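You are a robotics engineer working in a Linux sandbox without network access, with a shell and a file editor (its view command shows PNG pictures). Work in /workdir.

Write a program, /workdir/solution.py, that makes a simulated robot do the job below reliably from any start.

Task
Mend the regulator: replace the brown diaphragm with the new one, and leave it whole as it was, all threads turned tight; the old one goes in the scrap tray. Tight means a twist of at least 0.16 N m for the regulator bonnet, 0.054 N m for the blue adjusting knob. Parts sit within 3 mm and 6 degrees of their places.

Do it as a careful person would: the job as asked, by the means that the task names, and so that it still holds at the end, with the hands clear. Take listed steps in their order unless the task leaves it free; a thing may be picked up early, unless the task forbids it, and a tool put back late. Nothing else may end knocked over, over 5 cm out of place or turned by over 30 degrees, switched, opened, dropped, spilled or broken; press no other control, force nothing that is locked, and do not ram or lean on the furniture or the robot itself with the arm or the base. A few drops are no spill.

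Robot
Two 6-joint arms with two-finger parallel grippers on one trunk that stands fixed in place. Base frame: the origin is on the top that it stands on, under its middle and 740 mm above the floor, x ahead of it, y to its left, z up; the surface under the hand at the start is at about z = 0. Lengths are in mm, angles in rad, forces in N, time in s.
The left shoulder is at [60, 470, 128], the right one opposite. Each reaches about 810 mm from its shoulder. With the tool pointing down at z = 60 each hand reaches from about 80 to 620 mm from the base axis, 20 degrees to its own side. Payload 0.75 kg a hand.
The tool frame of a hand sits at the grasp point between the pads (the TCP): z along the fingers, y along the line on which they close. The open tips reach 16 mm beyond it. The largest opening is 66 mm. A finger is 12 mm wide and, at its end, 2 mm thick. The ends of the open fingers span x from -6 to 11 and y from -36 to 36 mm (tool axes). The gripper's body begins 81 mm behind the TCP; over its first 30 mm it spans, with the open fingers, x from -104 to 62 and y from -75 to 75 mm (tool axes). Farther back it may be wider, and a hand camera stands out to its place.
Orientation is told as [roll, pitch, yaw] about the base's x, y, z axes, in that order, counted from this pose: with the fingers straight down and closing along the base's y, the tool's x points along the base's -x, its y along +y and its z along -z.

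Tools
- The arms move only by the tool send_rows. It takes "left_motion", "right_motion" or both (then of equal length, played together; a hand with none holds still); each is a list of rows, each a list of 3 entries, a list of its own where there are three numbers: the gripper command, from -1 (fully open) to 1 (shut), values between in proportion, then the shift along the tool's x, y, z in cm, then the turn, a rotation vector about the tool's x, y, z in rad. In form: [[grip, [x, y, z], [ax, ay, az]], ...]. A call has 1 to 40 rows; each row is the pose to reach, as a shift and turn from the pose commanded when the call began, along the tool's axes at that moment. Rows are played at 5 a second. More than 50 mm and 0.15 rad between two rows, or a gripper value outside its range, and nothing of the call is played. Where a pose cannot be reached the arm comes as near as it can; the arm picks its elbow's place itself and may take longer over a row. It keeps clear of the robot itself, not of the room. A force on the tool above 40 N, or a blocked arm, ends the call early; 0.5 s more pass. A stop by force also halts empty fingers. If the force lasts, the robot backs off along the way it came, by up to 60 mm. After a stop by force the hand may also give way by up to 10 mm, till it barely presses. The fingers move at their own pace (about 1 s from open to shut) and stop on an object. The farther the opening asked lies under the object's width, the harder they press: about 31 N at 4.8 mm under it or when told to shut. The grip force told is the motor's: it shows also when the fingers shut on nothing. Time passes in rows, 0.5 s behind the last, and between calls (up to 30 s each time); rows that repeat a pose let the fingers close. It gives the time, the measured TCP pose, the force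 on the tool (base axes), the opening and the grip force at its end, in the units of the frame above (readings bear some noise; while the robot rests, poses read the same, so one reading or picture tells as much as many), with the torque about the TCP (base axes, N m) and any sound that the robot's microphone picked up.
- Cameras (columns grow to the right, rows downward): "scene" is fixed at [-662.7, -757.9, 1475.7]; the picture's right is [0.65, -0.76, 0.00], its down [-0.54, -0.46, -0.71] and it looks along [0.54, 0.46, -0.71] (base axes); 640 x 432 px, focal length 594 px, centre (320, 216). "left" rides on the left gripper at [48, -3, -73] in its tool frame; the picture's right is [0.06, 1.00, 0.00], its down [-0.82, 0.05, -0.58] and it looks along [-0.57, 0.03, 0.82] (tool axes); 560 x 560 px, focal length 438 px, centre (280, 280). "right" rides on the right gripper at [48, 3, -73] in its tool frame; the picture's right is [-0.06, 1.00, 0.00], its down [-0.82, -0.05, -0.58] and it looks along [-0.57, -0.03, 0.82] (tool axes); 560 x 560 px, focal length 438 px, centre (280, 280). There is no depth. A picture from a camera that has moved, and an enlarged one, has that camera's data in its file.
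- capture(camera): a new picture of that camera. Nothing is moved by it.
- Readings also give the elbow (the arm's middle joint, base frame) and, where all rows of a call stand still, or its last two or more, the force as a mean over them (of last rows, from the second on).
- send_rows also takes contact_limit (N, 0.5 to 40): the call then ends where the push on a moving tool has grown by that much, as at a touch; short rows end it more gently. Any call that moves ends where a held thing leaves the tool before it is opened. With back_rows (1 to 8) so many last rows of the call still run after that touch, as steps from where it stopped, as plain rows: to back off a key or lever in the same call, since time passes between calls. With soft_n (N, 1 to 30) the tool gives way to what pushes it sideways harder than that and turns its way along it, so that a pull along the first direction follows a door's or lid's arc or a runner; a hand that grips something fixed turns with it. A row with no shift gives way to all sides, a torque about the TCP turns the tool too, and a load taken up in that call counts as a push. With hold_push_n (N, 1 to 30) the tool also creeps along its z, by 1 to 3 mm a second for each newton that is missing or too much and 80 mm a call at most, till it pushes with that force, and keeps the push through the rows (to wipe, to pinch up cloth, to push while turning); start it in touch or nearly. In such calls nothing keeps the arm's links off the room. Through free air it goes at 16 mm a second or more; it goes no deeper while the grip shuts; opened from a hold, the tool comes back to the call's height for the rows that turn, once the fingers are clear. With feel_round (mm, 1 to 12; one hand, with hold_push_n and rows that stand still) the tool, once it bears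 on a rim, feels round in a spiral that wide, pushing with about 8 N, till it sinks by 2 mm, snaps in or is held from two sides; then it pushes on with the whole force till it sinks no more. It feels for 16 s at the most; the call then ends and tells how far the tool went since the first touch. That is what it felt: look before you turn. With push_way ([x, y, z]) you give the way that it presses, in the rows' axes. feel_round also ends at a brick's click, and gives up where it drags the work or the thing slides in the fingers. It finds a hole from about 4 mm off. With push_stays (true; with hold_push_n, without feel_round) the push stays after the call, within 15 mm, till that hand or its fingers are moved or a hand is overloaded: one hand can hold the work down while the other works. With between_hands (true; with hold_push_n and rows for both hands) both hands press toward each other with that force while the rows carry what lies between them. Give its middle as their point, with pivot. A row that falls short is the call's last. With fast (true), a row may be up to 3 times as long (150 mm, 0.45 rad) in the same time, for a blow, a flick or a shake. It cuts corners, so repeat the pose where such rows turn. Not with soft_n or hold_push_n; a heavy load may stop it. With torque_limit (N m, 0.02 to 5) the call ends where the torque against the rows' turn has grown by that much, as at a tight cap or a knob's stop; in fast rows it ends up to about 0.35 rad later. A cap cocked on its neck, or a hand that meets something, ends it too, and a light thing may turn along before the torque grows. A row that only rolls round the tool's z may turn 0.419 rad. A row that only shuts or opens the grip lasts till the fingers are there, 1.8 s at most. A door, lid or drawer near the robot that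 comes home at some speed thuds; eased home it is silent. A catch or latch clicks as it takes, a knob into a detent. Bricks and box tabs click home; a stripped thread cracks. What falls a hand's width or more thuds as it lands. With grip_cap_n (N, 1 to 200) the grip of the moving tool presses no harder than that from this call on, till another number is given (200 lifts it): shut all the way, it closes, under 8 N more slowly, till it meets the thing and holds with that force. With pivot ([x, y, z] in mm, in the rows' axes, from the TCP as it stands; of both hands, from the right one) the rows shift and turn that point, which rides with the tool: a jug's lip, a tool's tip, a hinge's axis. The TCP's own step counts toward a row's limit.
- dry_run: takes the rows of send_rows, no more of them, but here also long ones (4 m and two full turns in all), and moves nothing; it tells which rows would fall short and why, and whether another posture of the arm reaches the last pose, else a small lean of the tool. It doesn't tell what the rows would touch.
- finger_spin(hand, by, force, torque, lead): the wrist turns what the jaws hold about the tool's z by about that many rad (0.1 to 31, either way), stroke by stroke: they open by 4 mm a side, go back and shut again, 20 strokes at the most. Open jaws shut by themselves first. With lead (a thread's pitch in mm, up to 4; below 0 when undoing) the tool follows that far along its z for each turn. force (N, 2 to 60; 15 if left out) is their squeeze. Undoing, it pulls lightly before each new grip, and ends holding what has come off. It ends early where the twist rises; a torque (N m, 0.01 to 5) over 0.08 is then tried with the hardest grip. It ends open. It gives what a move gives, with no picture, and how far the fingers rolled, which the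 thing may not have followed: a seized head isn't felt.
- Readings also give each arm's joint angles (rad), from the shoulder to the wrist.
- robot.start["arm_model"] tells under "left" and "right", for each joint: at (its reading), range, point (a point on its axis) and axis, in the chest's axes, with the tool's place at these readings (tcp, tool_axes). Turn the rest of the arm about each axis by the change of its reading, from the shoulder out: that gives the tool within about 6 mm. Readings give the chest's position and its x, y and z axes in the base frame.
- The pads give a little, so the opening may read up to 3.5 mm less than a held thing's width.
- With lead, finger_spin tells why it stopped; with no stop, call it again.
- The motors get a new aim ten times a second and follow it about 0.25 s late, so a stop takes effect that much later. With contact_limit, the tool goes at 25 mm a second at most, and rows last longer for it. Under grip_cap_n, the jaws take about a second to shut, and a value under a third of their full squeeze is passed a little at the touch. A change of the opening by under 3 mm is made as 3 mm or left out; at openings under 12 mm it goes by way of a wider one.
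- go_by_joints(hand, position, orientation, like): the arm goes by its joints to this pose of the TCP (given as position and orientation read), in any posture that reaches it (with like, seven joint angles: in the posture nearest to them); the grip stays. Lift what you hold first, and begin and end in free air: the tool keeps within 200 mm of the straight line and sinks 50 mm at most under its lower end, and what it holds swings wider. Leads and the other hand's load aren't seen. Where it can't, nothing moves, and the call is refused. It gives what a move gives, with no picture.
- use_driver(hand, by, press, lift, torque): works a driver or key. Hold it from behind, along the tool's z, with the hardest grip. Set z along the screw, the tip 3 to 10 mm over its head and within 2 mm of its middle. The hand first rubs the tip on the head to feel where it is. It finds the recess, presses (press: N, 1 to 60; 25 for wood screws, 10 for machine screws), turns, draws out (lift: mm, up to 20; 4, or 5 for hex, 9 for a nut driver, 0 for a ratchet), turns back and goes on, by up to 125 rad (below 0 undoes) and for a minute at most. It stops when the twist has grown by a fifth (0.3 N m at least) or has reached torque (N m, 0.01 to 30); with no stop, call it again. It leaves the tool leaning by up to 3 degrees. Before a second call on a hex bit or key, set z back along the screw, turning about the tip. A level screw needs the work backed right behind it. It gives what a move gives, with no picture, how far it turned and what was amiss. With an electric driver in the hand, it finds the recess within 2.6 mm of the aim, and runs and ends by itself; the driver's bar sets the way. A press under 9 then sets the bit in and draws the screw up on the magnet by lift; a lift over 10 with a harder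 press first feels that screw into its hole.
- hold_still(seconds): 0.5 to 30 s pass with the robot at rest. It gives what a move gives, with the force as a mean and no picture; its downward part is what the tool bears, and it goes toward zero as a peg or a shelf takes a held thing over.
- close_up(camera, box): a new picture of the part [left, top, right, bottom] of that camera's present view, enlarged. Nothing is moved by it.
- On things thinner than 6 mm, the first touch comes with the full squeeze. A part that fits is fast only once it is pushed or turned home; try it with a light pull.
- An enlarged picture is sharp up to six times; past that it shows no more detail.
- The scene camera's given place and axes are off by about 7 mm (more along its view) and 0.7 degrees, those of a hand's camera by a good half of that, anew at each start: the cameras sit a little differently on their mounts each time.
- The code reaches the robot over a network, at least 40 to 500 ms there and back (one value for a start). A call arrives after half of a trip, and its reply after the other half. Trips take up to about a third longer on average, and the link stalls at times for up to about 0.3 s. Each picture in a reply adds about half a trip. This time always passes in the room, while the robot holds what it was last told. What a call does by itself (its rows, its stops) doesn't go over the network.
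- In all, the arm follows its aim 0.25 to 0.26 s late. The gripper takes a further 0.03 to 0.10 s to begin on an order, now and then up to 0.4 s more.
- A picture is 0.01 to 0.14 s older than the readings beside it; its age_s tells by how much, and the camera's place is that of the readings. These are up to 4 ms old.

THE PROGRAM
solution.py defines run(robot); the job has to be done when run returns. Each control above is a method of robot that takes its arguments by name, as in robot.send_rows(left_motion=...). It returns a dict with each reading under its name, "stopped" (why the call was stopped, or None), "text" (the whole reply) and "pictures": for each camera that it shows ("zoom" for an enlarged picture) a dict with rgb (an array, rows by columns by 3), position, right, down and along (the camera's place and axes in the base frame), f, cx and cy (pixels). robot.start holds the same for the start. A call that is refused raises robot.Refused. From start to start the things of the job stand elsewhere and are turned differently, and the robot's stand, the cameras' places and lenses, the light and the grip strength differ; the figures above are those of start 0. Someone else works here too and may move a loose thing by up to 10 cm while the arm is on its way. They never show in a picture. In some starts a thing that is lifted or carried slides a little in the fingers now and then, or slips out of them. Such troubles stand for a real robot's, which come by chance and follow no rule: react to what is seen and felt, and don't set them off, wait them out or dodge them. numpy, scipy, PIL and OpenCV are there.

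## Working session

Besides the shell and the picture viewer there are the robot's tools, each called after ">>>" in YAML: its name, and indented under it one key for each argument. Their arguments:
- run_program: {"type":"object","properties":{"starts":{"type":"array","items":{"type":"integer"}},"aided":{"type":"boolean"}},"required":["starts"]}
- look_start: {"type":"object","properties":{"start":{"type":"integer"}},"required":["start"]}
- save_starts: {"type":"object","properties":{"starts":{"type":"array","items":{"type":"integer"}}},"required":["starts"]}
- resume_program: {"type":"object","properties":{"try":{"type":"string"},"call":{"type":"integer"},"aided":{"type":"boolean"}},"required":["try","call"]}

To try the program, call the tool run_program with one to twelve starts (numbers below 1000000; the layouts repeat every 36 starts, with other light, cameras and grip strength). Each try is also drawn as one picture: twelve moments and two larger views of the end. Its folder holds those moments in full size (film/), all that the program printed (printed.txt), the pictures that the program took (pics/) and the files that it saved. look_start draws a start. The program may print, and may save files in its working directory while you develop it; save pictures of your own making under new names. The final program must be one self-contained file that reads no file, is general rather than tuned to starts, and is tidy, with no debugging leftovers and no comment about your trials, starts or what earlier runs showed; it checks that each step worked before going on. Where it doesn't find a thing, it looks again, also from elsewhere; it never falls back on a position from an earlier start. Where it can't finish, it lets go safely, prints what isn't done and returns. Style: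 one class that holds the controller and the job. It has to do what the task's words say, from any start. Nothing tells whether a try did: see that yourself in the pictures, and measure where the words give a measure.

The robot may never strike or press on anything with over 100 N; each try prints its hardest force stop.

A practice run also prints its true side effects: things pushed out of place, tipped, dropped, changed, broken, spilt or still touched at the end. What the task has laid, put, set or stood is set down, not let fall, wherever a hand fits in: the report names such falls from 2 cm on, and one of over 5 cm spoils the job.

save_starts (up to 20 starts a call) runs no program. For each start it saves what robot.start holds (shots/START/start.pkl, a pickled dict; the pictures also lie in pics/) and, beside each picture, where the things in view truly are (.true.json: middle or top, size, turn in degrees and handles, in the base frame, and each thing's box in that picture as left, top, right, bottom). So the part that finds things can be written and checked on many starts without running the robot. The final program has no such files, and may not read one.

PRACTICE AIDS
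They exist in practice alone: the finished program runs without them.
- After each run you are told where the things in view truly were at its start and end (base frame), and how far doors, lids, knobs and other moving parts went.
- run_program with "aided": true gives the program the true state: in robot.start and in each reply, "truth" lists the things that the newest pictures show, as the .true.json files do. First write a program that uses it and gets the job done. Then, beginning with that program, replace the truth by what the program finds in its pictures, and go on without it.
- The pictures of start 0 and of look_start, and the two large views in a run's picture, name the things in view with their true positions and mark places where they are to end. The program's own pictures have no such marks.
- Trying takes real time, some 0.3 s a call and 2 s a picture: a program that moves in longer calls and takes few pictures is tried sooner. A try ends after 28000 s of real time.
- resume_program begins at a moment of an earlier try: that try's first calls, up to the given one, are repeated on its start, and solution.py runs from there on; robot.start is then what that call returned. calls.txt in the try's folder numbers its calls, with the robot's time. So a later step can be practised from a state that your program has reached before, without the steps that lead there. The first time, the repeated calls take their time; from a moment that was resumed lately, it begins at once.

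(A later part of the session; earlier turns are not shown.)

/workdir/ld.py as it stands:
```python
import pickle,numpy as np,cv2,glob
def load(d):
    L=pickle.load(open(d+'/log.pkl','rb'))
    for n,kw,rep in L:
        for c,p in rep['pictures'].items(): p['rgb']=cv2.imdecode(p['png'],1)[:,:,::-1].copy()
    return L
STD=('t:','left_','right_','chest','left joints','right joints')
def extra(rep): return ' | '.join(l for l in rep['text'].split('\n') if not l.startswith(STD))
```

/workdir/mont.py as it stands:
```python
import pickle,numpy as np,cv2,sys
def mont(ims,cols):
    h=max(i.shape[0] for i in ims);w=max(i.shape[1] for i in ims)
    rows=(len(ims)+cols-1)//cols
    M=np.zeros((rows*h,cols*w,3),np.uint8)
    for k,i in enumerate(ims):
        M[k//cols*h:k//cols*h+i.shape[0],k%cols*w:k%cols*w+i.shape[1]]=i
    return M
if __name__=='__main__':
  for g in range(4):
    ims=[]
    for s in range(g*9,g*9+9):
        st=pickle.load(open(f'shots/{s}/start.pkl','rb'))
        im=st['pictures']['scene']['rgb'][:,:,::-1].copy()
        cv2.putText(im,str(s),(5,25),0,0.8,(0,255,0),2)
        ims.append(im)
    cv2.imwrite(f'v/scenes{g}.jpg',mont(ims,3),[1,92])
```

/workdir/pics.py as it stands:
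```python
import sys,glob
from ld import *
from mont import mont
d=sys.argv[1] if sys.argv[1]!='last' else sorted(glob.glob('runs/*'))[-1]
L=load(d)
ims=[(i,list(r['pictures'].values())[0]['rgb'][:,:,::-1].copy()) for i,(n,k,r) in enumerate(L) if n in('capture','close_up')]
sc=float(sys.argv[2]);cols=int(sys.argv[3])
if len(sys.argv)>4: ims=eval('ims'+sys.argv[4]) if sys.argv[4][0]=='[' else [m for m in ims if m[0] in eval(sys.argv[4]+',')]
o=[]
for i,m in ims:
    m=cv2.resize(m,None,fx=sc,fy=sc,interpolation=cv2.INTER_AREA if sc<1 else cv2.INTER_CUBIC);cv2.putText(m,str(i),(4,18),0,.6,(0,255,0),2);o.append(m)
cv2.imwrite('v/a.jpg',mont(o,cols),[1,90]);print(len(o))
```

>>> resume_program:
  try: "018_start8"
  call: 260
  aided: true

```text
start 8: the program ran to its end; ended at 404 s after 80 calls; force stops 0; side effects: none; picture: runs/023_start8/film.png
truly, at the start (base frame, mm): new diaphragm middle [332.0, 93.0, 9.0], turned -124.0 degrees; regulator bonnet middle [300.0, 270.0, 84.0], turned -90.0 degrees; blue adjusting knob middle [300.0, 270.0, 129.0], turned -90.0 degrees; scrap tray top [214.0, 51.0, 4.0], turned -91.0 degrees; leaflet middle [545.0, 211.0, 133.0], turned -101.0 degrees; red hose plug middle [418.0, -410.0, 9.0], turned -90.0 degrees; red hose middle [325.0, -337.0, 5.0]; red hose plug middle [418.0, -265.0, 9.0], turned -90.0 degrees; scrap tray middle [214.0, 51.0, 15.0], turned -91.0 degrees; blue hose plug middle [418.0, -205.0, 9.0], turned -90.0 degrees; hose chart middle [680.0, -500.0, 148.0], turned -90.0 degrees
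truly, at the end (base frame, mm): new diaphragm middle [300.0, 270.0, 66.0], turned -124.0 degrees; green spring middle [201.0, 329.0, 16.0], turned -90.0 degrees; spring button middle [201.0, 329.0, 36.0], turned -90.0 degrees; regulator bonnet middle [206.0, 198.0, 32.0], turned 97.0 degrees; blue adjusting knob middle [206.0, 198.0, 80.0], turned 98.0 degrees; brown diaphragm middle [217.0, 51.0, 13.0], turned -90.0 degrees; scrap tray top [214.0, 51.0, 4.0], turned -91.0 degrees; leaflet middle [545.0, 211.0, 133.0], turned -101.0 degrees; scrap tray middle [214.0, 51.0, 15.0], turned -91.0 degrees; red hose plug middle [418.0, -410.0, 9.0], turned -90.0 degrees; red hose middle [325.0, -337.0, 5.0]; red hose plug middle [418.0, -265.0, 9.0], turned -90.0 degrees; blue hose plug middle [418.0, -205.0, 9.0], turned -90.0 degrees; hose chart middle [680.0, -500.0, 148.0], turned -90.0 degrees
```

```bash
cd /workdir; python3 pics.py last 0.5 6 "[1::2]"
```

```text
24
```

View /workdir/v/a.jpg

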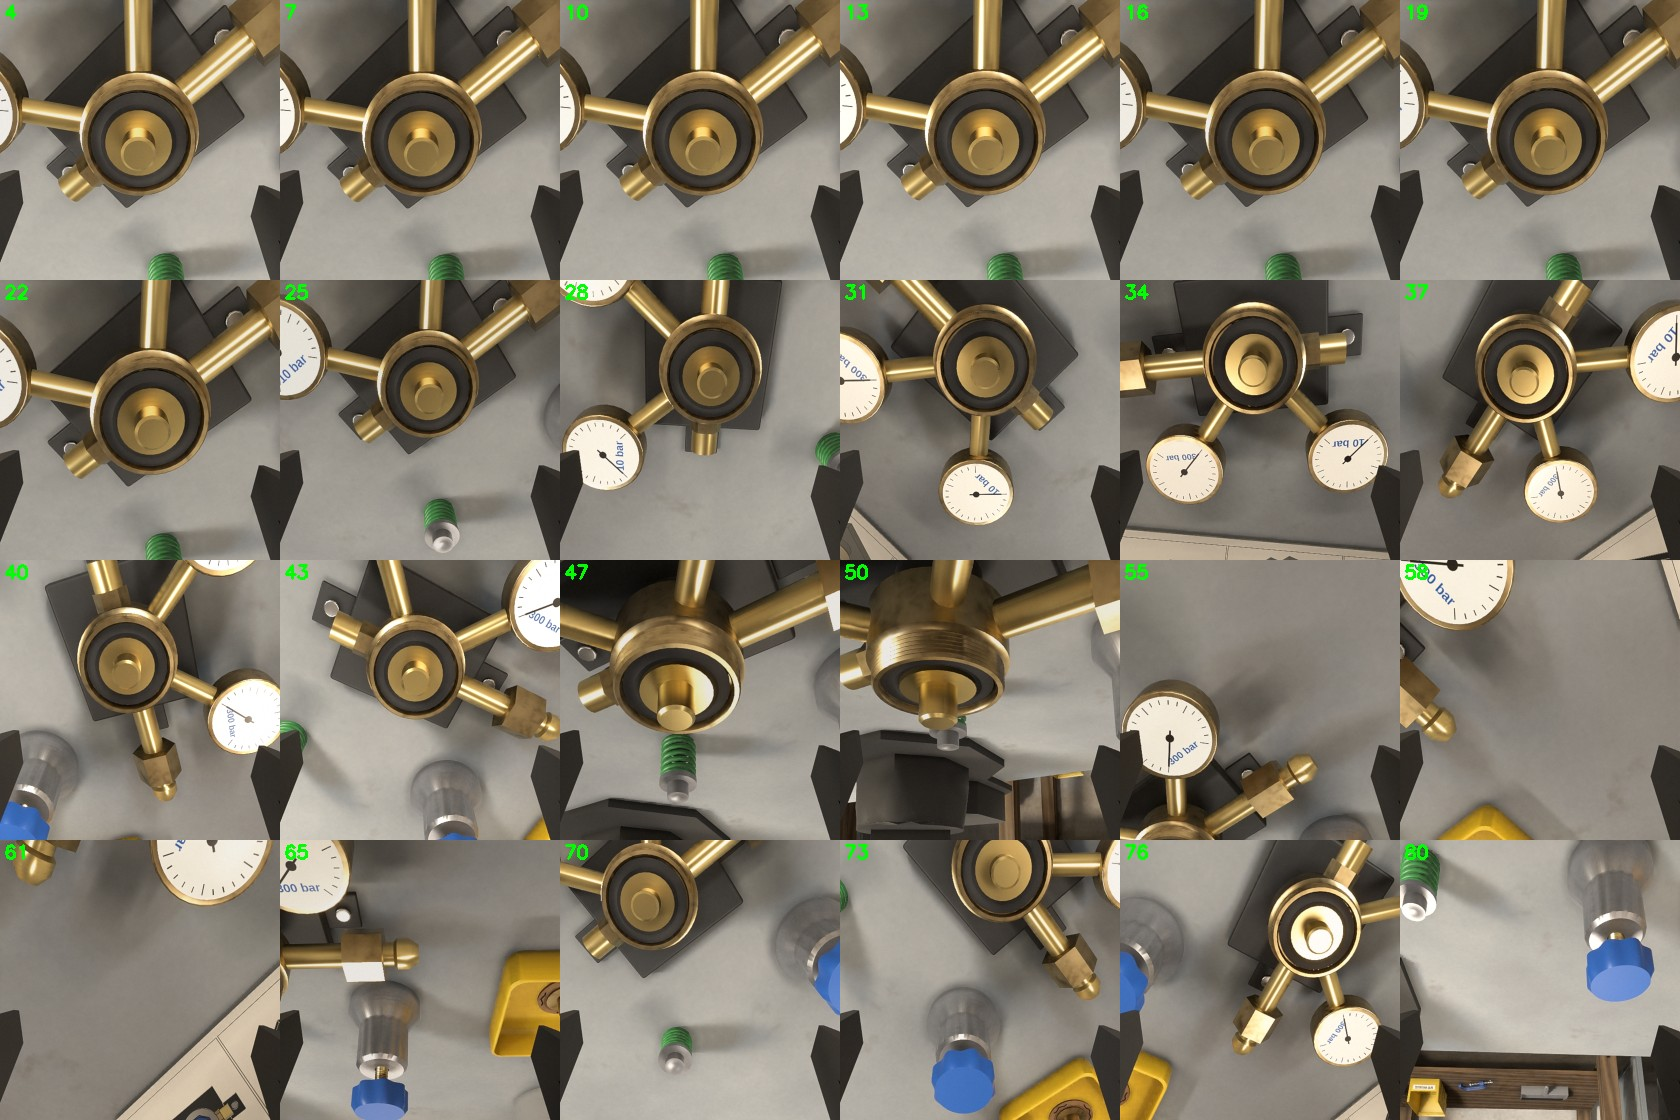

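```bash
cd /workdir && ls && cat core.py
```

```text
ba0.py
ba1.pkl
ba1.py
ba2.pkl
ba2.py
ba3.pkl
ba3.py
ba4.py
cal1.pkl
cal1.py
core.py
dev
devlog.py
fing.py
geo1.py
kin.py
last.sh
lay.py
ld.py
lib0.py
lib1.py
lib2.py
mont.py
pics
pics.py
runs
shots
solution.py
start0
trk.py
v
import cv2, numpy as np
from types import SimpleNamespace as Record
from scipy.ndimage import map_coordinates
from scipy.optimize import least_squares
from scipy.spatial.transform import Rotation
np.set_printoptions(suppress=True,precision=2,linewidth=200)
DOWN = np.diag([-1.0, 1.0, -1.0])
def turn(v): return Rotation.from_rotvec(v).as_matrix()
def rotvec(R): return Rotation.from_matrix(R).as_rotvec()
def pose(p=(0,0,0),R=np.eye(3)):
    T=np.eye(4);T[:3,:3]=R;T[:3,3]=p;return T
def apply(T,P): return np.asarray(P,float)@T[:3,:3].T+T[:3,3]
inv=np.linalg.inv
def unit(v): return v/np.linalg.norm(v,axis=-1,keepdims=True)
def read_pose(rep,side='left'): return pose(rep[side+'_position'],Rotation.from_euler('xyz',rep[side+'_orientation']).as_matrix()@DOWN)
def cam_pose(p):
    u,_,v=np.linalg.svd(np.c_[p['right'],p['down'],p['along']]);return pose(p['position'],u@v)
JI=[0,1,3,4,5,6]
def chain(m,q):
    T=pose((0,0,128));A=[];P=[]
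    for k,j in enumerate(JI):
        a=unit(np.array(m['axis'][j]));p=np.array(m['point'][j])
        A.append(T[:3,:3]@a);P.append(apply(T,p));Q=turn(a*(q[k]-m['at'][j]))
        T=T@pose(p-Q@p,Q)
    u,_,v=np.linalg.svd(np.array(m['tool_axes']).T)
    return T@pose(m['tcp'],u@v),np.array(A),np.array(P)
def gap6(A,B): return np.r_[A[:3,3]-B[:3,3],rotvec(A[:3,:3]@B[:3,:3].T)]
def ik(m,G,q):
    q=np.array(q,float)
    for i in range(40):
        T,A,P=chain(m,q);d=np.linalg.solve(np.vstack([np.cross(A,T[:3,3]-P).T,A.T]),gap6(G,T));q+=d/max(1,np.abs(d).max()/.3)
        if np.abs(d).max()<1e-6:break
    return q
def channels(rgb,gain=(1,1,1)):
    r,g,b=np.moveaxis(rgb.astype(np.float32)/np.float32(gain),2,0);s=r+g+b+30
    return dict(dark=-np.log(s/3+10),white=b/200,blue=3*(b-r)/s,green=5*(g-(r+b)/2)/s,brown=12*(r-g-.35*(r-b))/s,yellow=3*((r+g)/2-b)/s)
def project(v,X):
    q=apply(inv(v.cam),X);return q[...,:2]/q[...,2:]*v.f+v.c
def line(a,b,n,ch):
    a,b=np.array(a,float),np.array(b,float);return np.linspace(a,b,n),np.tile(unit(b-a),(n,1)),[ch]*n
def ring(r,z,ch,sense=1,centre=(0,0),mid=0,span=np.pi,n=48):
    a=mid+np.linspace(-span,span,n,endpoint=False)+span/n;e=np.c_[np.cos(a),np.sin(a),0*a]
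    return e*r+[*centre,z],sense*np.cross([0,0,1],e),[ch]*n
def join(parts): return [np.concatenate(x) for x in zip(*parts)]
def find_edges(v,T,model,reach):
    P,Tn,ch=model;X=apply(T,P);u=project(v,X);t=unit(project(v,apply(T,P+Tn*.1))-u);n=np.c_[-t[:,1],t[:,0]]
    s=np.arange(-reach-1,reach+1.01,.5);S=np.zeros((len(P),len(s)))
    for c in set(ch):
        i=ch==c
        for w in(-1,0,1):
            q=u[i,None]+n[i,None]*s[:,None]+t[i,None]*w
            S[i]+=map_coordinates(v.ch[c],[q[...,1],q[...,0]],order=1,mode='nearest')/3
    g=S[:,:-4]-S[:,4:];s=s[2:-2]
    j=np.clip(g.argmax(1),1,len(s)-2);r=np.arange(len(P));a,b,d=g[r,j-1],g[r,j],g[r,j+1]
    off=s[j]+.5*np.clip((a-d)/(2*(a-2*b+d)-1e-9),-1,1)
    h,w=v.ch['dark'].shape
    ok=(b>.1)&(b>=a)&(b>=d)&(u>3).all(1)&(u<[w-4,h-4]).all(1)
    return ok,u+n*off[:,None],n
def mkview(p,cam):
    return Record(rgb=p['rgb'],ch=channels(p['rgb']),cam=cam,f=p['f'],c=np.array([p['cx']-.5,p['cy']-.5]))
def draw(v,items,z=2,gam=.8):
    im=cv2.resize((255*(v.rgb[:,:,::-1]/255.)**gam).astype(np.uint8),None,fx=z,fy=z,interpolation=cv2.INTER_CUBIC)
    for (X,col) in items:
        for q in (project(v,X)+.5)*z-.5:
            if np.abs(q).max()<1e4:cv2.circle(im,(int(round(q[0])),int(round(q[1]))),1,col,-1)
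    return im
FINGER=np.array([[13.5,11.4,-10],[8.4,-.4,16],[6,0,16],[-2.1,-.1,16],[-22.4,5.6,-40]])
def finger_corners(gap,s): return FINGER*[1,s,1]+[0,s*gap/2,0]
def finger_edges(gap):
    parts=[]
    for s in(-1,1):
        c=finger_corners(gap,s)
        for i,n in((0,20),(2,10),(3,24)):
            a,b=c[i]+(c[i+1]-c[i])*.1,c[i+1]+(c[i]-c[i+1])*.1
            parts.append(line(*(a,b)[::s],n,'dark'))
    return join(parts)
def finger_mask(v,gap):
    m=np.zeros(v.rgb.shape[:2],np.uint8)
    for s in(-1,1):
        c=project(v,apply(v.tool,finger_corners(gap,s)))
        far=lambda a,b:a+unit(b-a)*3000
        cv2.fillPoly(m,[np.int32([far(c[1],c[0]),c[1],c[2],c[3],far(c[3],c[4])])],1)
    return cv2.dilate(m,np.ones((int(v.f/60),)*2,np.uint8))>0
G=dict(gx=62.3,gy=52.2,gz=50.4,gr=22.2,px=40,py=45,pz=10,pb=.3,tx=12,ty=67.1,tz=1.8)
DISCS=np.array([(0,0,z,30) for z in range(15,80,8)]+[(0,0,z,22.5) for z in range(80,153,8)]
  +[(0,y,z,15 if y<-60 else 9) for y in range(-106,52,7) for z in(33,40,47)]
  +[(.766*d,s*.643*d,40,7) for d in range(30,60,5) for s in(-1,1)]+[(62.3,s*52.2,z,26) for z in(32,40,48) for s in(-1,1)],float)
def unhidden(model,eye,D):
    P=model[0];t=(D[:,2]-eye[2])/(P[:,2:]-eye[2]);q=eye[:2]+(P[:,None,:2]-eye[:2])*t[...,None]
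    ok=~((t>0)&(t<1)&(np.linalg.norm(q-D[:,:2],axis=2)<D[:,3])).any(1)
    return [x[ok] for x in model]
def reg_edges(eye,G=G,cull=True):
    parts=[ring(G['gr'],G['gz'],'white',centre=(G['gx'],s*G['gy']),n=36) for s in(-1,1)]
    def side(a,b,top,n,bev=0):
        a,b=np.array([*a,0.]),np.array([*b,0.]);out=np.cross(unit(b-a),[0,0,1])
        z=0 if (eye-a)@out>0 else top
        parts.append(line(a+[0,0,z],b+[0,0,z],n,'dark'))
    px,py,tx,ty=G['px'],G['py'],G['tx'],G['ty']
    for s in(-1,1):
        for a,b,top,n in(((px,-41),(px,41),G['pz'],24),((36,py),(16,py),G['pz'],8),((-16,py),(-36,py),G['pz'],8),((tx,50),(tx,64),G['tz'],6),((-tx,64),(-tx,50),G['tz'],6),((9,ty),(-9,ty),G['tz'],7)):
            side(np.multiply(a,s),np.multiply(b,s),top,n)
    m=join(parts)
    return unhidden(m,eye,DISCS) if cull else m
def fit(v,shape,T,sigma,reaches,mask=True):
    T0=T;W=1/np.array(sigma,float)**2;h,w=v.rgb.shape[:2]
    for reach in reaches:
        model=shape(apply(inv(T),v.cam[:3,3]));u=project(v,apply(T,model[0]))
        seen=(u>3).all(1)&(u<[w-4,h-4]).all(1)
        if mask: seen[seen]=~v.mask[u[seen,1].astype(int),u[seen,0].astype(int)]
        if seen.sum()<10: return Record(pose=T0,hits=0,share=0)
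        model=[x[seen] for x in model];px=v.f/np.linalg.norm(T[:3,3]-v.cam[:3,3])
        ok,m,n=find_edges(v,T,model,max(2,round(reach*px)));scale=max(.4,reach*px/6)
        for _ in range(4):
            X=apply(T,model[0]);q=apply(inv(v.cam),X);r=((project(v,X)-m)*n).sum(1)
            d=np.c_[n,-(n*q[:,:2]).sum(1)/q[:,2]]*v.f/q[:,2:]@v.cam[:3,:3].T
            J=np.c_[d,np.cross(X-T[:3,3],d)];wt=ok/(scale**2+r*r)/4
            H=J.T@(J*wt[:,None])+np.diag(W)
            x=-np.linalg.solve(H,J.T@(wt*r)+W*gap6(T,T0))
            T=pose(T[:3,3]+x[:3],turn(x[3:])@T[:3,:3])
    good=ok&(np.abs(r)<max(.8,.25*px))
    return Record(pose=T,hits=int(good.sum()),share=good.mean(),sd=np.sqrt(np.diag(inv(H))),ok=ok,m=m,n=n,model=model,good=good,r=r)
class Cal:
    def __init__(s,start):
        s.m=start['arm_model']['left'];s.mount0=inv(read_pose(start))@cam_pose(start['pictures']['left']);s.x=np.zeros(12);s.sights=[];s.tips=None
    def mount(s,x): return pose(s.mount0[:3,3]+x[6:9],turn(x[9:12])@s.mount0[:3,:3])
    def view(s,p,rep):
        v=mkview(p,None);v.q=ik(s.m,cam_pose(p)@inv(s.mount0),np.array(rep['left_joint angles'])[JI]);v.gap=rep['left_finger_gap'];s.place(v);return v
    def place(s,v):
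        v.tool=chain(s.m,v.q+s.x[:6])[0];v.cam=v.tool@s.mount(s.x);v.mask=finger_mask(v,v.gap)
    def solve(s,reg):
        def res(y):
            R=pose(y[12:15],turn([0,0,y[15]]));M=s.mount(y)
            r=[gap6(chain(s.m,q+y[:6])[0]@M@T,R)/[.5,.5,.5,.003,.003,.003] for q,T in s.sights]
            if s.tips is not None: r.append((apply(M,s.tips)-[0,0,16])/.3)
            return np.r_[np.concatenate(r),y[:12]/np.r_[[.025]*3,[.05]*3,[4]*3,[.006]*3],y[14]/1]
        o=least_squares(res,np.r_[s.x,reg[:3,3],np.arctan2(reg[1,0],reg[0,0])],x_scale=np.r_[[.01]*6,[1]*3,[.01]*3,1,1,1,.01],loss='soft_l1',f_scale=2)
        s.x=o.x[:12];s.res=o.fun
        return pose(o.x[12:15],turn([0,0,o.x[15]]))
def logviews(L,cal):
    rep=L[0][2]
    for i,(n,k,r) in enumerate(L):
        if 'left_position' in r: rep=r
        if n in('capture','close_up') and k['camera']=='left': yield i,list(r['pictures'].values())[0],rep
```

```bash
cd /workdir && cat lib1.py lib2.py devlog.py ld.py pics.py mont.py last.sh; ls runs
```

```text
import numpy as np
from scipy.spatial.transform import Rotation as Rot
R0=np.diag([-1.,1,-1])
def rpy(o): return Rot.from_euler('xyz',o).as_matrix()@R0
JI=[0,1,3,4,5,6]
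def chain(m,q):
    R=np.eye(3);t=np.zeros(3);A=[];P=[]
    for k,j in enumerate(JI):
        a=np.array(m['axis'][j]);a=a/np.linalg.norm(a);p=np.array(m['point'][j])
        A.append(R@a);P.append(R@p+t+[0,0,128])
        Q=Rot.from_rotvec(a*(q[k]-m['at'][j])).as_matrix()
        t=R@(p-Q@p)+t;R=R@Q
    return np.array(A),np.array(P),R@m['tcp']+t+[0,0,128],R@np.array(m['tool_axes']).T
def jac(m,q):
    A,P,t,R=chain(m,q);return np.vstack([np.cross(A,t-P).T,A.T])
class Logged:
    """development wrapper: records every call and reply"""
    def __init__(s,robot):
        s._r=robot; s.start=robot.start; s.Refused=robot.Refused; s.log=[('start',{},s._strip(robot.start))]
    def _strip(s,rep):
        import cv2
        o=dict(rep); o['pictures']={c:{**{k:v for k,v in p.items() if k!='rgb'},'png':cv2.imencode('.png',p['rgb'][:,:,::-1])[1]} for c,p in rep.get('pictures',{}).items()}
        return o
    def __getattr__(s,n):
        f=getattr(s._r,n)
        def g(**kw):
            rep=f(**kw); s.log.append((n,kw,s._strip(rep))); return rep
        return g
    def dump(s):
        import pickle
        pickle.dump(s.log,open('log.pkl','wb'))
np.set_printoptions(suppress=True,precision=2,linewidth=200)
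def torpy(R): return Rot.from_matrix(R@R0).as_euler('xyz')
STD=('t:','left_','right_','chest','left joints','right joints')
def extra(rep): return ' | '.join(l for l in rep['text'].split('\n') if not l.startswith(STD))
def ik(m,q,p,R):
    q=q.copy()
    for i in range(30):
        A,P,t,Q=chain(m,q);e=np.r_[p-t,Rot.from_matrix(R@Q.T).as_rotvec()]
        d=np.linalg.solve(np.vstack([np.cross(A,t-P).T,A.T]),e);q+=d/max(1,np.abs(d).max()/.3)
        if np.abs(d).max()<1e-6:break
    return q
class Arm:
    def __init__(s,robot,dq,side='left'):
        s.r=robot; s.side=side; s.last=robot.start; s.m=robot.start.get('arm_model',{}).get(side) or MODEL;s.dq=np.radians(dq)
        s.grip=1-s.last[side+'_finger_gap']/33 if s.last[side+'_gripper_force']<3 else 1.; s.grip=max(-1,s.grip); s.sync()
    def sync(s): s.cp=s.p;s.cR=s.R
    p=property(lambda s:np.array(s.last[s.side+'_position'],float))
    R=property(lambda s:rpy(s.last[s.side+'_orientation']))
    q=property(lambda s:np.array(s.last[s.side+'_joint angles'])[JI])
    def true(s):
        return chain(s.m,ik(s.m,s.q,s.p,s.R)+s.dq)[2:]
    def toread(s,p,R): return chain(s.m,ik(s.m,s.q,np.array(p,float),R)-s.dq)[2:]
    def show(s,tag=''):
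        l=s.last;k=s.side;p,R=s.true()
        print(tag,'t',l['t'],'true',p.round(1),np.degrees(torpy(R)).round(1),'lag',(s.cp-s.p).round(1),'F',l[k+'_wrist_force'],'T',l[k+'_ft_torque'],'gap',l[k+'_finger_gap'],l[k+'_gripper_force'],l['stopped'] or '',extra(l))
    def raw(s,p=None,R=None,grip=None,step=30,astep=0.12,hold=0,**kw):
        p=s.cp if p is None else np.array(p,float); R=s.cR if R is None else R
        if grip is not None: s.grip=grip
        d=s.cR.T@(p-s.cp); w=Rot.from_matrix(s.cR.T@R).as_rotvec()
        n=int(max(1,np.ceil(np.linalg.norm(d)/step),np.ceil(np.linalg.norm(w)/astep)))
        rows=[[s.grip,list(map(float,d*min(1,(i+1)/n)/10)),list(map(float,w*min(1,(i+1)/n)))] for i in range(n+hold)]
        s.last=s.r.send_rows(**{s.side+'_motion':rows},**kw)
        s.cp,s.cR=p,R
        if s.last['stopped']: s.sync()
    def move(s,p,yaw=0,**kw):
        s.tp,s.tR=s.toread(p,rpy([0,0,yaw]));s.raw(s.tp,s.tR,**kw)
    def settle(s,n=4,tol=.5,gain=1,verbose=False):
        for i in range(n):
            e=s.tp-s.p;w=Rot.from_matrix(s.tR@s.R.T).as_rotvec()
            if np.linalg.norm(e)<tol:break
            s.raw(s.cp+e*gain,Rot.from_rotvec(w*gain).as_matrix()@s.cR,hold=1)
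            if verbose: s.show('  settle')
    def call(s,name,**kw):
        s.last=getattr(s.r,name)(**kw);s.sync();s.show(name);s.grip=max(-1,1-s.last[s.side+'_finger_gap']/33) if s.last[s.side+'_gripper_force']<3 else 1.
    def look(s):
        r=s.r.capture(camera=s.side);s.tr(r);return r
    def tr(s,r=None):
        for t in (r or s.last).get('truth',[]):
            if any(k in t['name'] for k in('diaph','bonnet','knob','spring','button')) : print('     ',t['name'],t['centre'],t['size'],'yaw',t['yaw'],'tilt',t['tilt'],t['foot_top_z'])
MODEL= {'at': [0.47403, -0.20263, 0.0, 1.54497, -0.0007, 1.81357, 0.47264], 'range': [[-3.05433, 3.05433], [-1.81514, 1.22173], [0.0, 0.0], [0.03491, 3.10669], [-3.05433, 3.05433], [-1.8326, 2.19911], [-3.05433, 3.05433]], 'point': [[60.0, 470.0, -48.0], [60.0, 470.0, 0.0], [60.0, 470.0, 0.0], [58.2, 470.9, 305.9], [231.5, 382.0, 351.2], [318.2, 337.6, 373.8], [316.9, 338.3, 269.1]], 'axis': [[0.0, 0.0, -1.0], [0.4564, 0.8898, 0.0], [0.0, 0.0, 0.0], [0.4564, 0.8898, 0.0], [-0.8666, 0.4446, -0.2265], [0.4563, 0.8898, 0.0007], [0.0124, -0.0071, 0.9999]], 'slides': [False, False, False, False, False, False, False], 'tcp': [315.8, 339.0, 174.1], 'tool_axes': [[-0.9999, 0.0003, 0.0116], [0.0003, 1.0, 0.0071], [-0.0116, 0.0071, -0.9999]]}
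def aim(a,p,yaw=0,tol=.7,n=8,ztol=1.5,**kw):
    a.move(p,yaw,hold=1,**kw)
    for i in range(n):
        e=a.tp-a.p;w=Rot.from_matrix(a.tR@a.R.T).as_rotvec()
        if np.hypot(*e[:2])<tol and abs(e[2])<ztol:break
        a.raw(a.cp+e*.8,Rot.from_rotvec(w*.6).as_matrix()@a.cR)
    a.show('aim %d'%i)
def roll(a,ang,dz=0,step=.4,**kw):
    n=int(np.ceil(abs(ang)/step));rows=[[a.grip,[0,0,dz*(i+1)/n/10],[0,0,ang*(i+1)/n]] for i in range(n)]
    q=a.q[5]
    a.last=a.r.send_rows(**{a.side+'_motion':rows},**kw)
    a.cp=a.cp+a.cR[:,2]*dz;a.cR=a.cR@Rot.from_rotvec([0,0,ang]).as_matrix()
    if a.last['stopped']:a.sync()
    a.show('roll %.2f'%(a.q[5]-q))
def grip(a,g,**kw):
    a.grip=g;a.raw(hold=0,**kw);a.show('grip')
def gap(w): return 1-w/33
_f=open('dbg.txt','w')
import builtins
def print(*a): builtins.print(*a,file=_f,flush=True)
def tru(a,name):
    r=a.r.capture(camera='scene')
    for t in r['truth']:
        if t['name']==name and 'centre' in t: return np.array(t['centre'])
def zoom(a,box=[160,120,400,360]): a.r.close_up(camera='left',box=box)
import itertools
class Servo(Arm):
    def __init__(s,*a,**k):
        Arm.__init__(s,*a,**k)
        s.mid=np.array([0,-5,0,0,0,0.])/1e3; s.half=np.array([2,10,10,4.5,5.5,2.5])/1e3
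        s.hi=s.mid+s.half;s.lo=s.mid-s.half
    qq=property(lambda s:ik(s.m,s.q,s.p,s.R))
    def step(s,dq,moving,pace=.012,**kw):
        q=s.qq;sg=np.sign(dq)*moving
        lag=np.where(sg>0,s.hi,np.where(sg<0,s.lo,.7*(ik(s.m,q,s.cp,s.cR)-q)+.3*(s.hi+s.lo)/2))
        n=int(np.clip(np.ceil(np.abs(dq).max()/pace),1,30))
        cs=[q+lag+dq*moving*(k+1)/n for k in range(n)];rows=[]
        for c in cs:
            p,R=chain(s.m,c)[2:]
            rows.append([s.grip,list(map(float,s.cR.T@(p-s.cp)/10)),list(map(float,Rot.from_matrix(s.cR.T@R).as_rotvec()))])
        s.last=s.r.send_rows(**{s.side+'_motion':rows},**kw);s.cp,s.cR=p,R
        if s.last['stopped']: s.sync();return
        got=s.qq-q;obs=cs[-1]-s.qq
        up=(sg>0);dn=(sg<0)
        d=np.where(up,obs-s.hi,np.where(dn,obs-s.lo,0))*.7
        s.hi=s.hi+d*np.where(up,1,.4);s.lo=s.lo+d*np.where(dn,1,.4)
        w=np.clip((s.hi-s.lo)/2,.4*s.half,1.8*s.half);m=np.where(up,s.hi-w,s.lo+w)
        s.hi,s.lo=m+w,m-w
        return got
    def err(s,p,R,tip=(0,0,0)):
        A,P,t,Q=chain(s.m,s.qq+s.dq);t=t+Q@tip
        return np.r_[p-t,Rot.from_matrix(R@Q.T).as_rotvec()],np.vstack([np.cross(A,t-P).T,A.T])
    def servo(s,p,yaw=0,tol=.4,ztol=1,atol=.02,n=20,tip=(0,0,0),v=False):
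        R=rpy([0,0,yaw]);W=1/np.array([tol,tol,ztol,atol,atol,.06])
        for i in range(n):
            e,J=s.err(np.array(p,float),R,tip);e=e*W;J=J*W[:,None]
            if v:print('    ',i,(e/W)[:3].round(1),np.degrees((e/W)[3:]).round(1))
            if np.hypot(*e[:2])<1 and abs(e[2])<1 and np.hypot(*e[3:5])<1 and abs(e[5])<1:break
            best=None
            for mv in itertools.product((0,1),repeat=6):
                mv=np.array(mv,bool)
                if not mv.any():continue
                dq=np.zeros(6);dq[mv]=np.linalg.lstsq(J[:,mv],e,rcond=None)[0]
                c=((J@dq-e)**2).sum()+((J[:,mv]**2).sum(0)*(.0013**2+(.05*dq[mv])**2)).sum()
                if best is None or c<best[0]:best=c,dq,mv
            got=s.step(best[1],best[2])
            if v:print('         want',(best[1]*1e3).round(1),'got',(got*1e3).round(1),'hi',(s.hi*1e3).round(0),'lo',(s.lo*1e3).round(0))
        s.show('servo %d'%i);return i
    def sink(s,d,tip=(0,0,0),**kw):
        e,J=s.err(np.zeros(3),np.eye(3),tip);dq=np.zeros(6);dq[1]=-d/J[2,1]
        s.step(dq,dq!=0,pace=.005,**kw);e2=s.err(np.zeros(3),np.eye(3),tip)[0]
        print('  sink',d,'moved',(e-e2)[:3].round(1),'model',(J@dq)[:3].round(1));s.show()

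def inhand(a,name):
    r=a.look();p,R=a.true()
    t=[t for t in r['truth'] if t['name']==name][0]
    o=R.T@(np.array(t['centre'])-p);print('inhand',o.round(1));return o
class Logged:
    """development wrapper: records every call and reply"""
    def __init__(s,robot):
        s._r=robot; s.start=robot.start; s.Refused=robot.Refused; s.log=[('start',{},s._strip(robot.start))]
    def _strip(s,rep):
        import cv2
        o=dict(rep); o['pictures']={c:{**{k:v for k,v in p.items() if k!='rgb'},'png':cv2.imencode('.png',p['rgb'][:,:,::-1])[1]} for c,p in rep.get('pictures',{}).items()}
        return o
    def __getattr__(s,n):
        f=getattr(s._r,n)
        def g(**kw):
            rep=f(**kw); s.log.append((n,kw,s._strip(rep))); return rep
        return g
    def dump(s):
        import pickle
        pickle.dump(s.log,open('log.pkl','wb'))
import pickle,numpy as np,cv2,glob
def load(d):
    L=pickle.load(open(d+'/log.pkl','rb'))
    for n,kw,rep in L:
        for c,p in rep['pictures'].items(): p['rgb']=cv2.imdecode(p['png'],1)[:,:,::-1].copy()
    return L
STD=('t:','left_','right_','chest','left joints','right joints')
def extra(rep): return ' | '.join(l for l in rep['text'].split('\n') if not l.startswith(STD))
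import sys,glob
from ld import *
from mont import mont
d=sys.argv[1] if sys.argv[1]!='last' else sorted(glob.glob('runs/*'))[-1]
L=load(d)
ims=[(i,list(r['pictures'].values())[0]['rgb'][:,:,::-1].copy()) for i,(n,k,r) in enumerate(L) if n in('capture','close_up')]
sc=float(sys.argv[2]);cols=int(sys.argv[3])
if len(sys.argv)>4: ims=eval('ims'+sys.argv[4]) if sys.argv[4][0]=='[' else [m for m in ims if m[0] in eval(sys.argv[4]+',')]
o=[]
for i,m in ims:
    m=cv2.resize(m,None,fx=sc,fy=sc,interpolation=cv2.INTER_AREA if sc<1 else cv2.INTER_CUBIC);cv2.putText(m,str(i),(4,18),0,.6,(0,255,0),2);o.append(m)
cv2.imwrite('v/a.jpg',mont(o,cols),[1,90]);print(len(o))
import pickle,numpy as np,cv2,sys
def mont(ims,cols):
    h=max(i.shape[0] for i in ims);w=max(i.shape[1] for i in ims)
    rows=(len(ims)+cols-1)//cols
    M=np.zeros((rows*h,cols*w,3),np.uint8)
    for k,i in enumerate(ims):
        M[k//cols*h:k//cols*h+i.shape[0],k%cols*w:k%cols*w+i.shape[1]]=i
    return M
if __name__=='__main__':
  for g in range(4):
    ims=[]
    for s in range(g*9,g*9+9):
        st=pickle.load(open(f'shots/{s}/start.pkl','rb'))
        im=st['pictures']['scene']['rgb'][:,:,::-1].copy()
        cv2.putText(im,str(s),(5,25),0,0.8,(0,255,0),2)
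        ims.append(im)
    cv2.imwrite(f'v/scenes{g}.jpg',mont(ims,3),[1,92])
cd /workdir; d=$(ls -d runs/* | tail -1); echo $d; python3 - $d <<'P'
import sys
seen={}
for l in open(sys.argv[1]+'/dbg.txt'):
    l=l.rstrip()
    if l.startswith('      '):
        k=l.split('[')[0]
        if seen.get(k)==l: continue
        seen[k]=l
    print(l[:260])
P
tail -1 $d/calls.txt
002_start1
004_start8
005_start1
005_start4
005_start8
006_start8
007_start8
008_start8
009_start8
010_start8
011_start8
012_start8
013_start8
014_start8
015_start8
016_start8
017_start8
018_start8
019_start8
020_start8
021_start8
022_start8
023_start8
```

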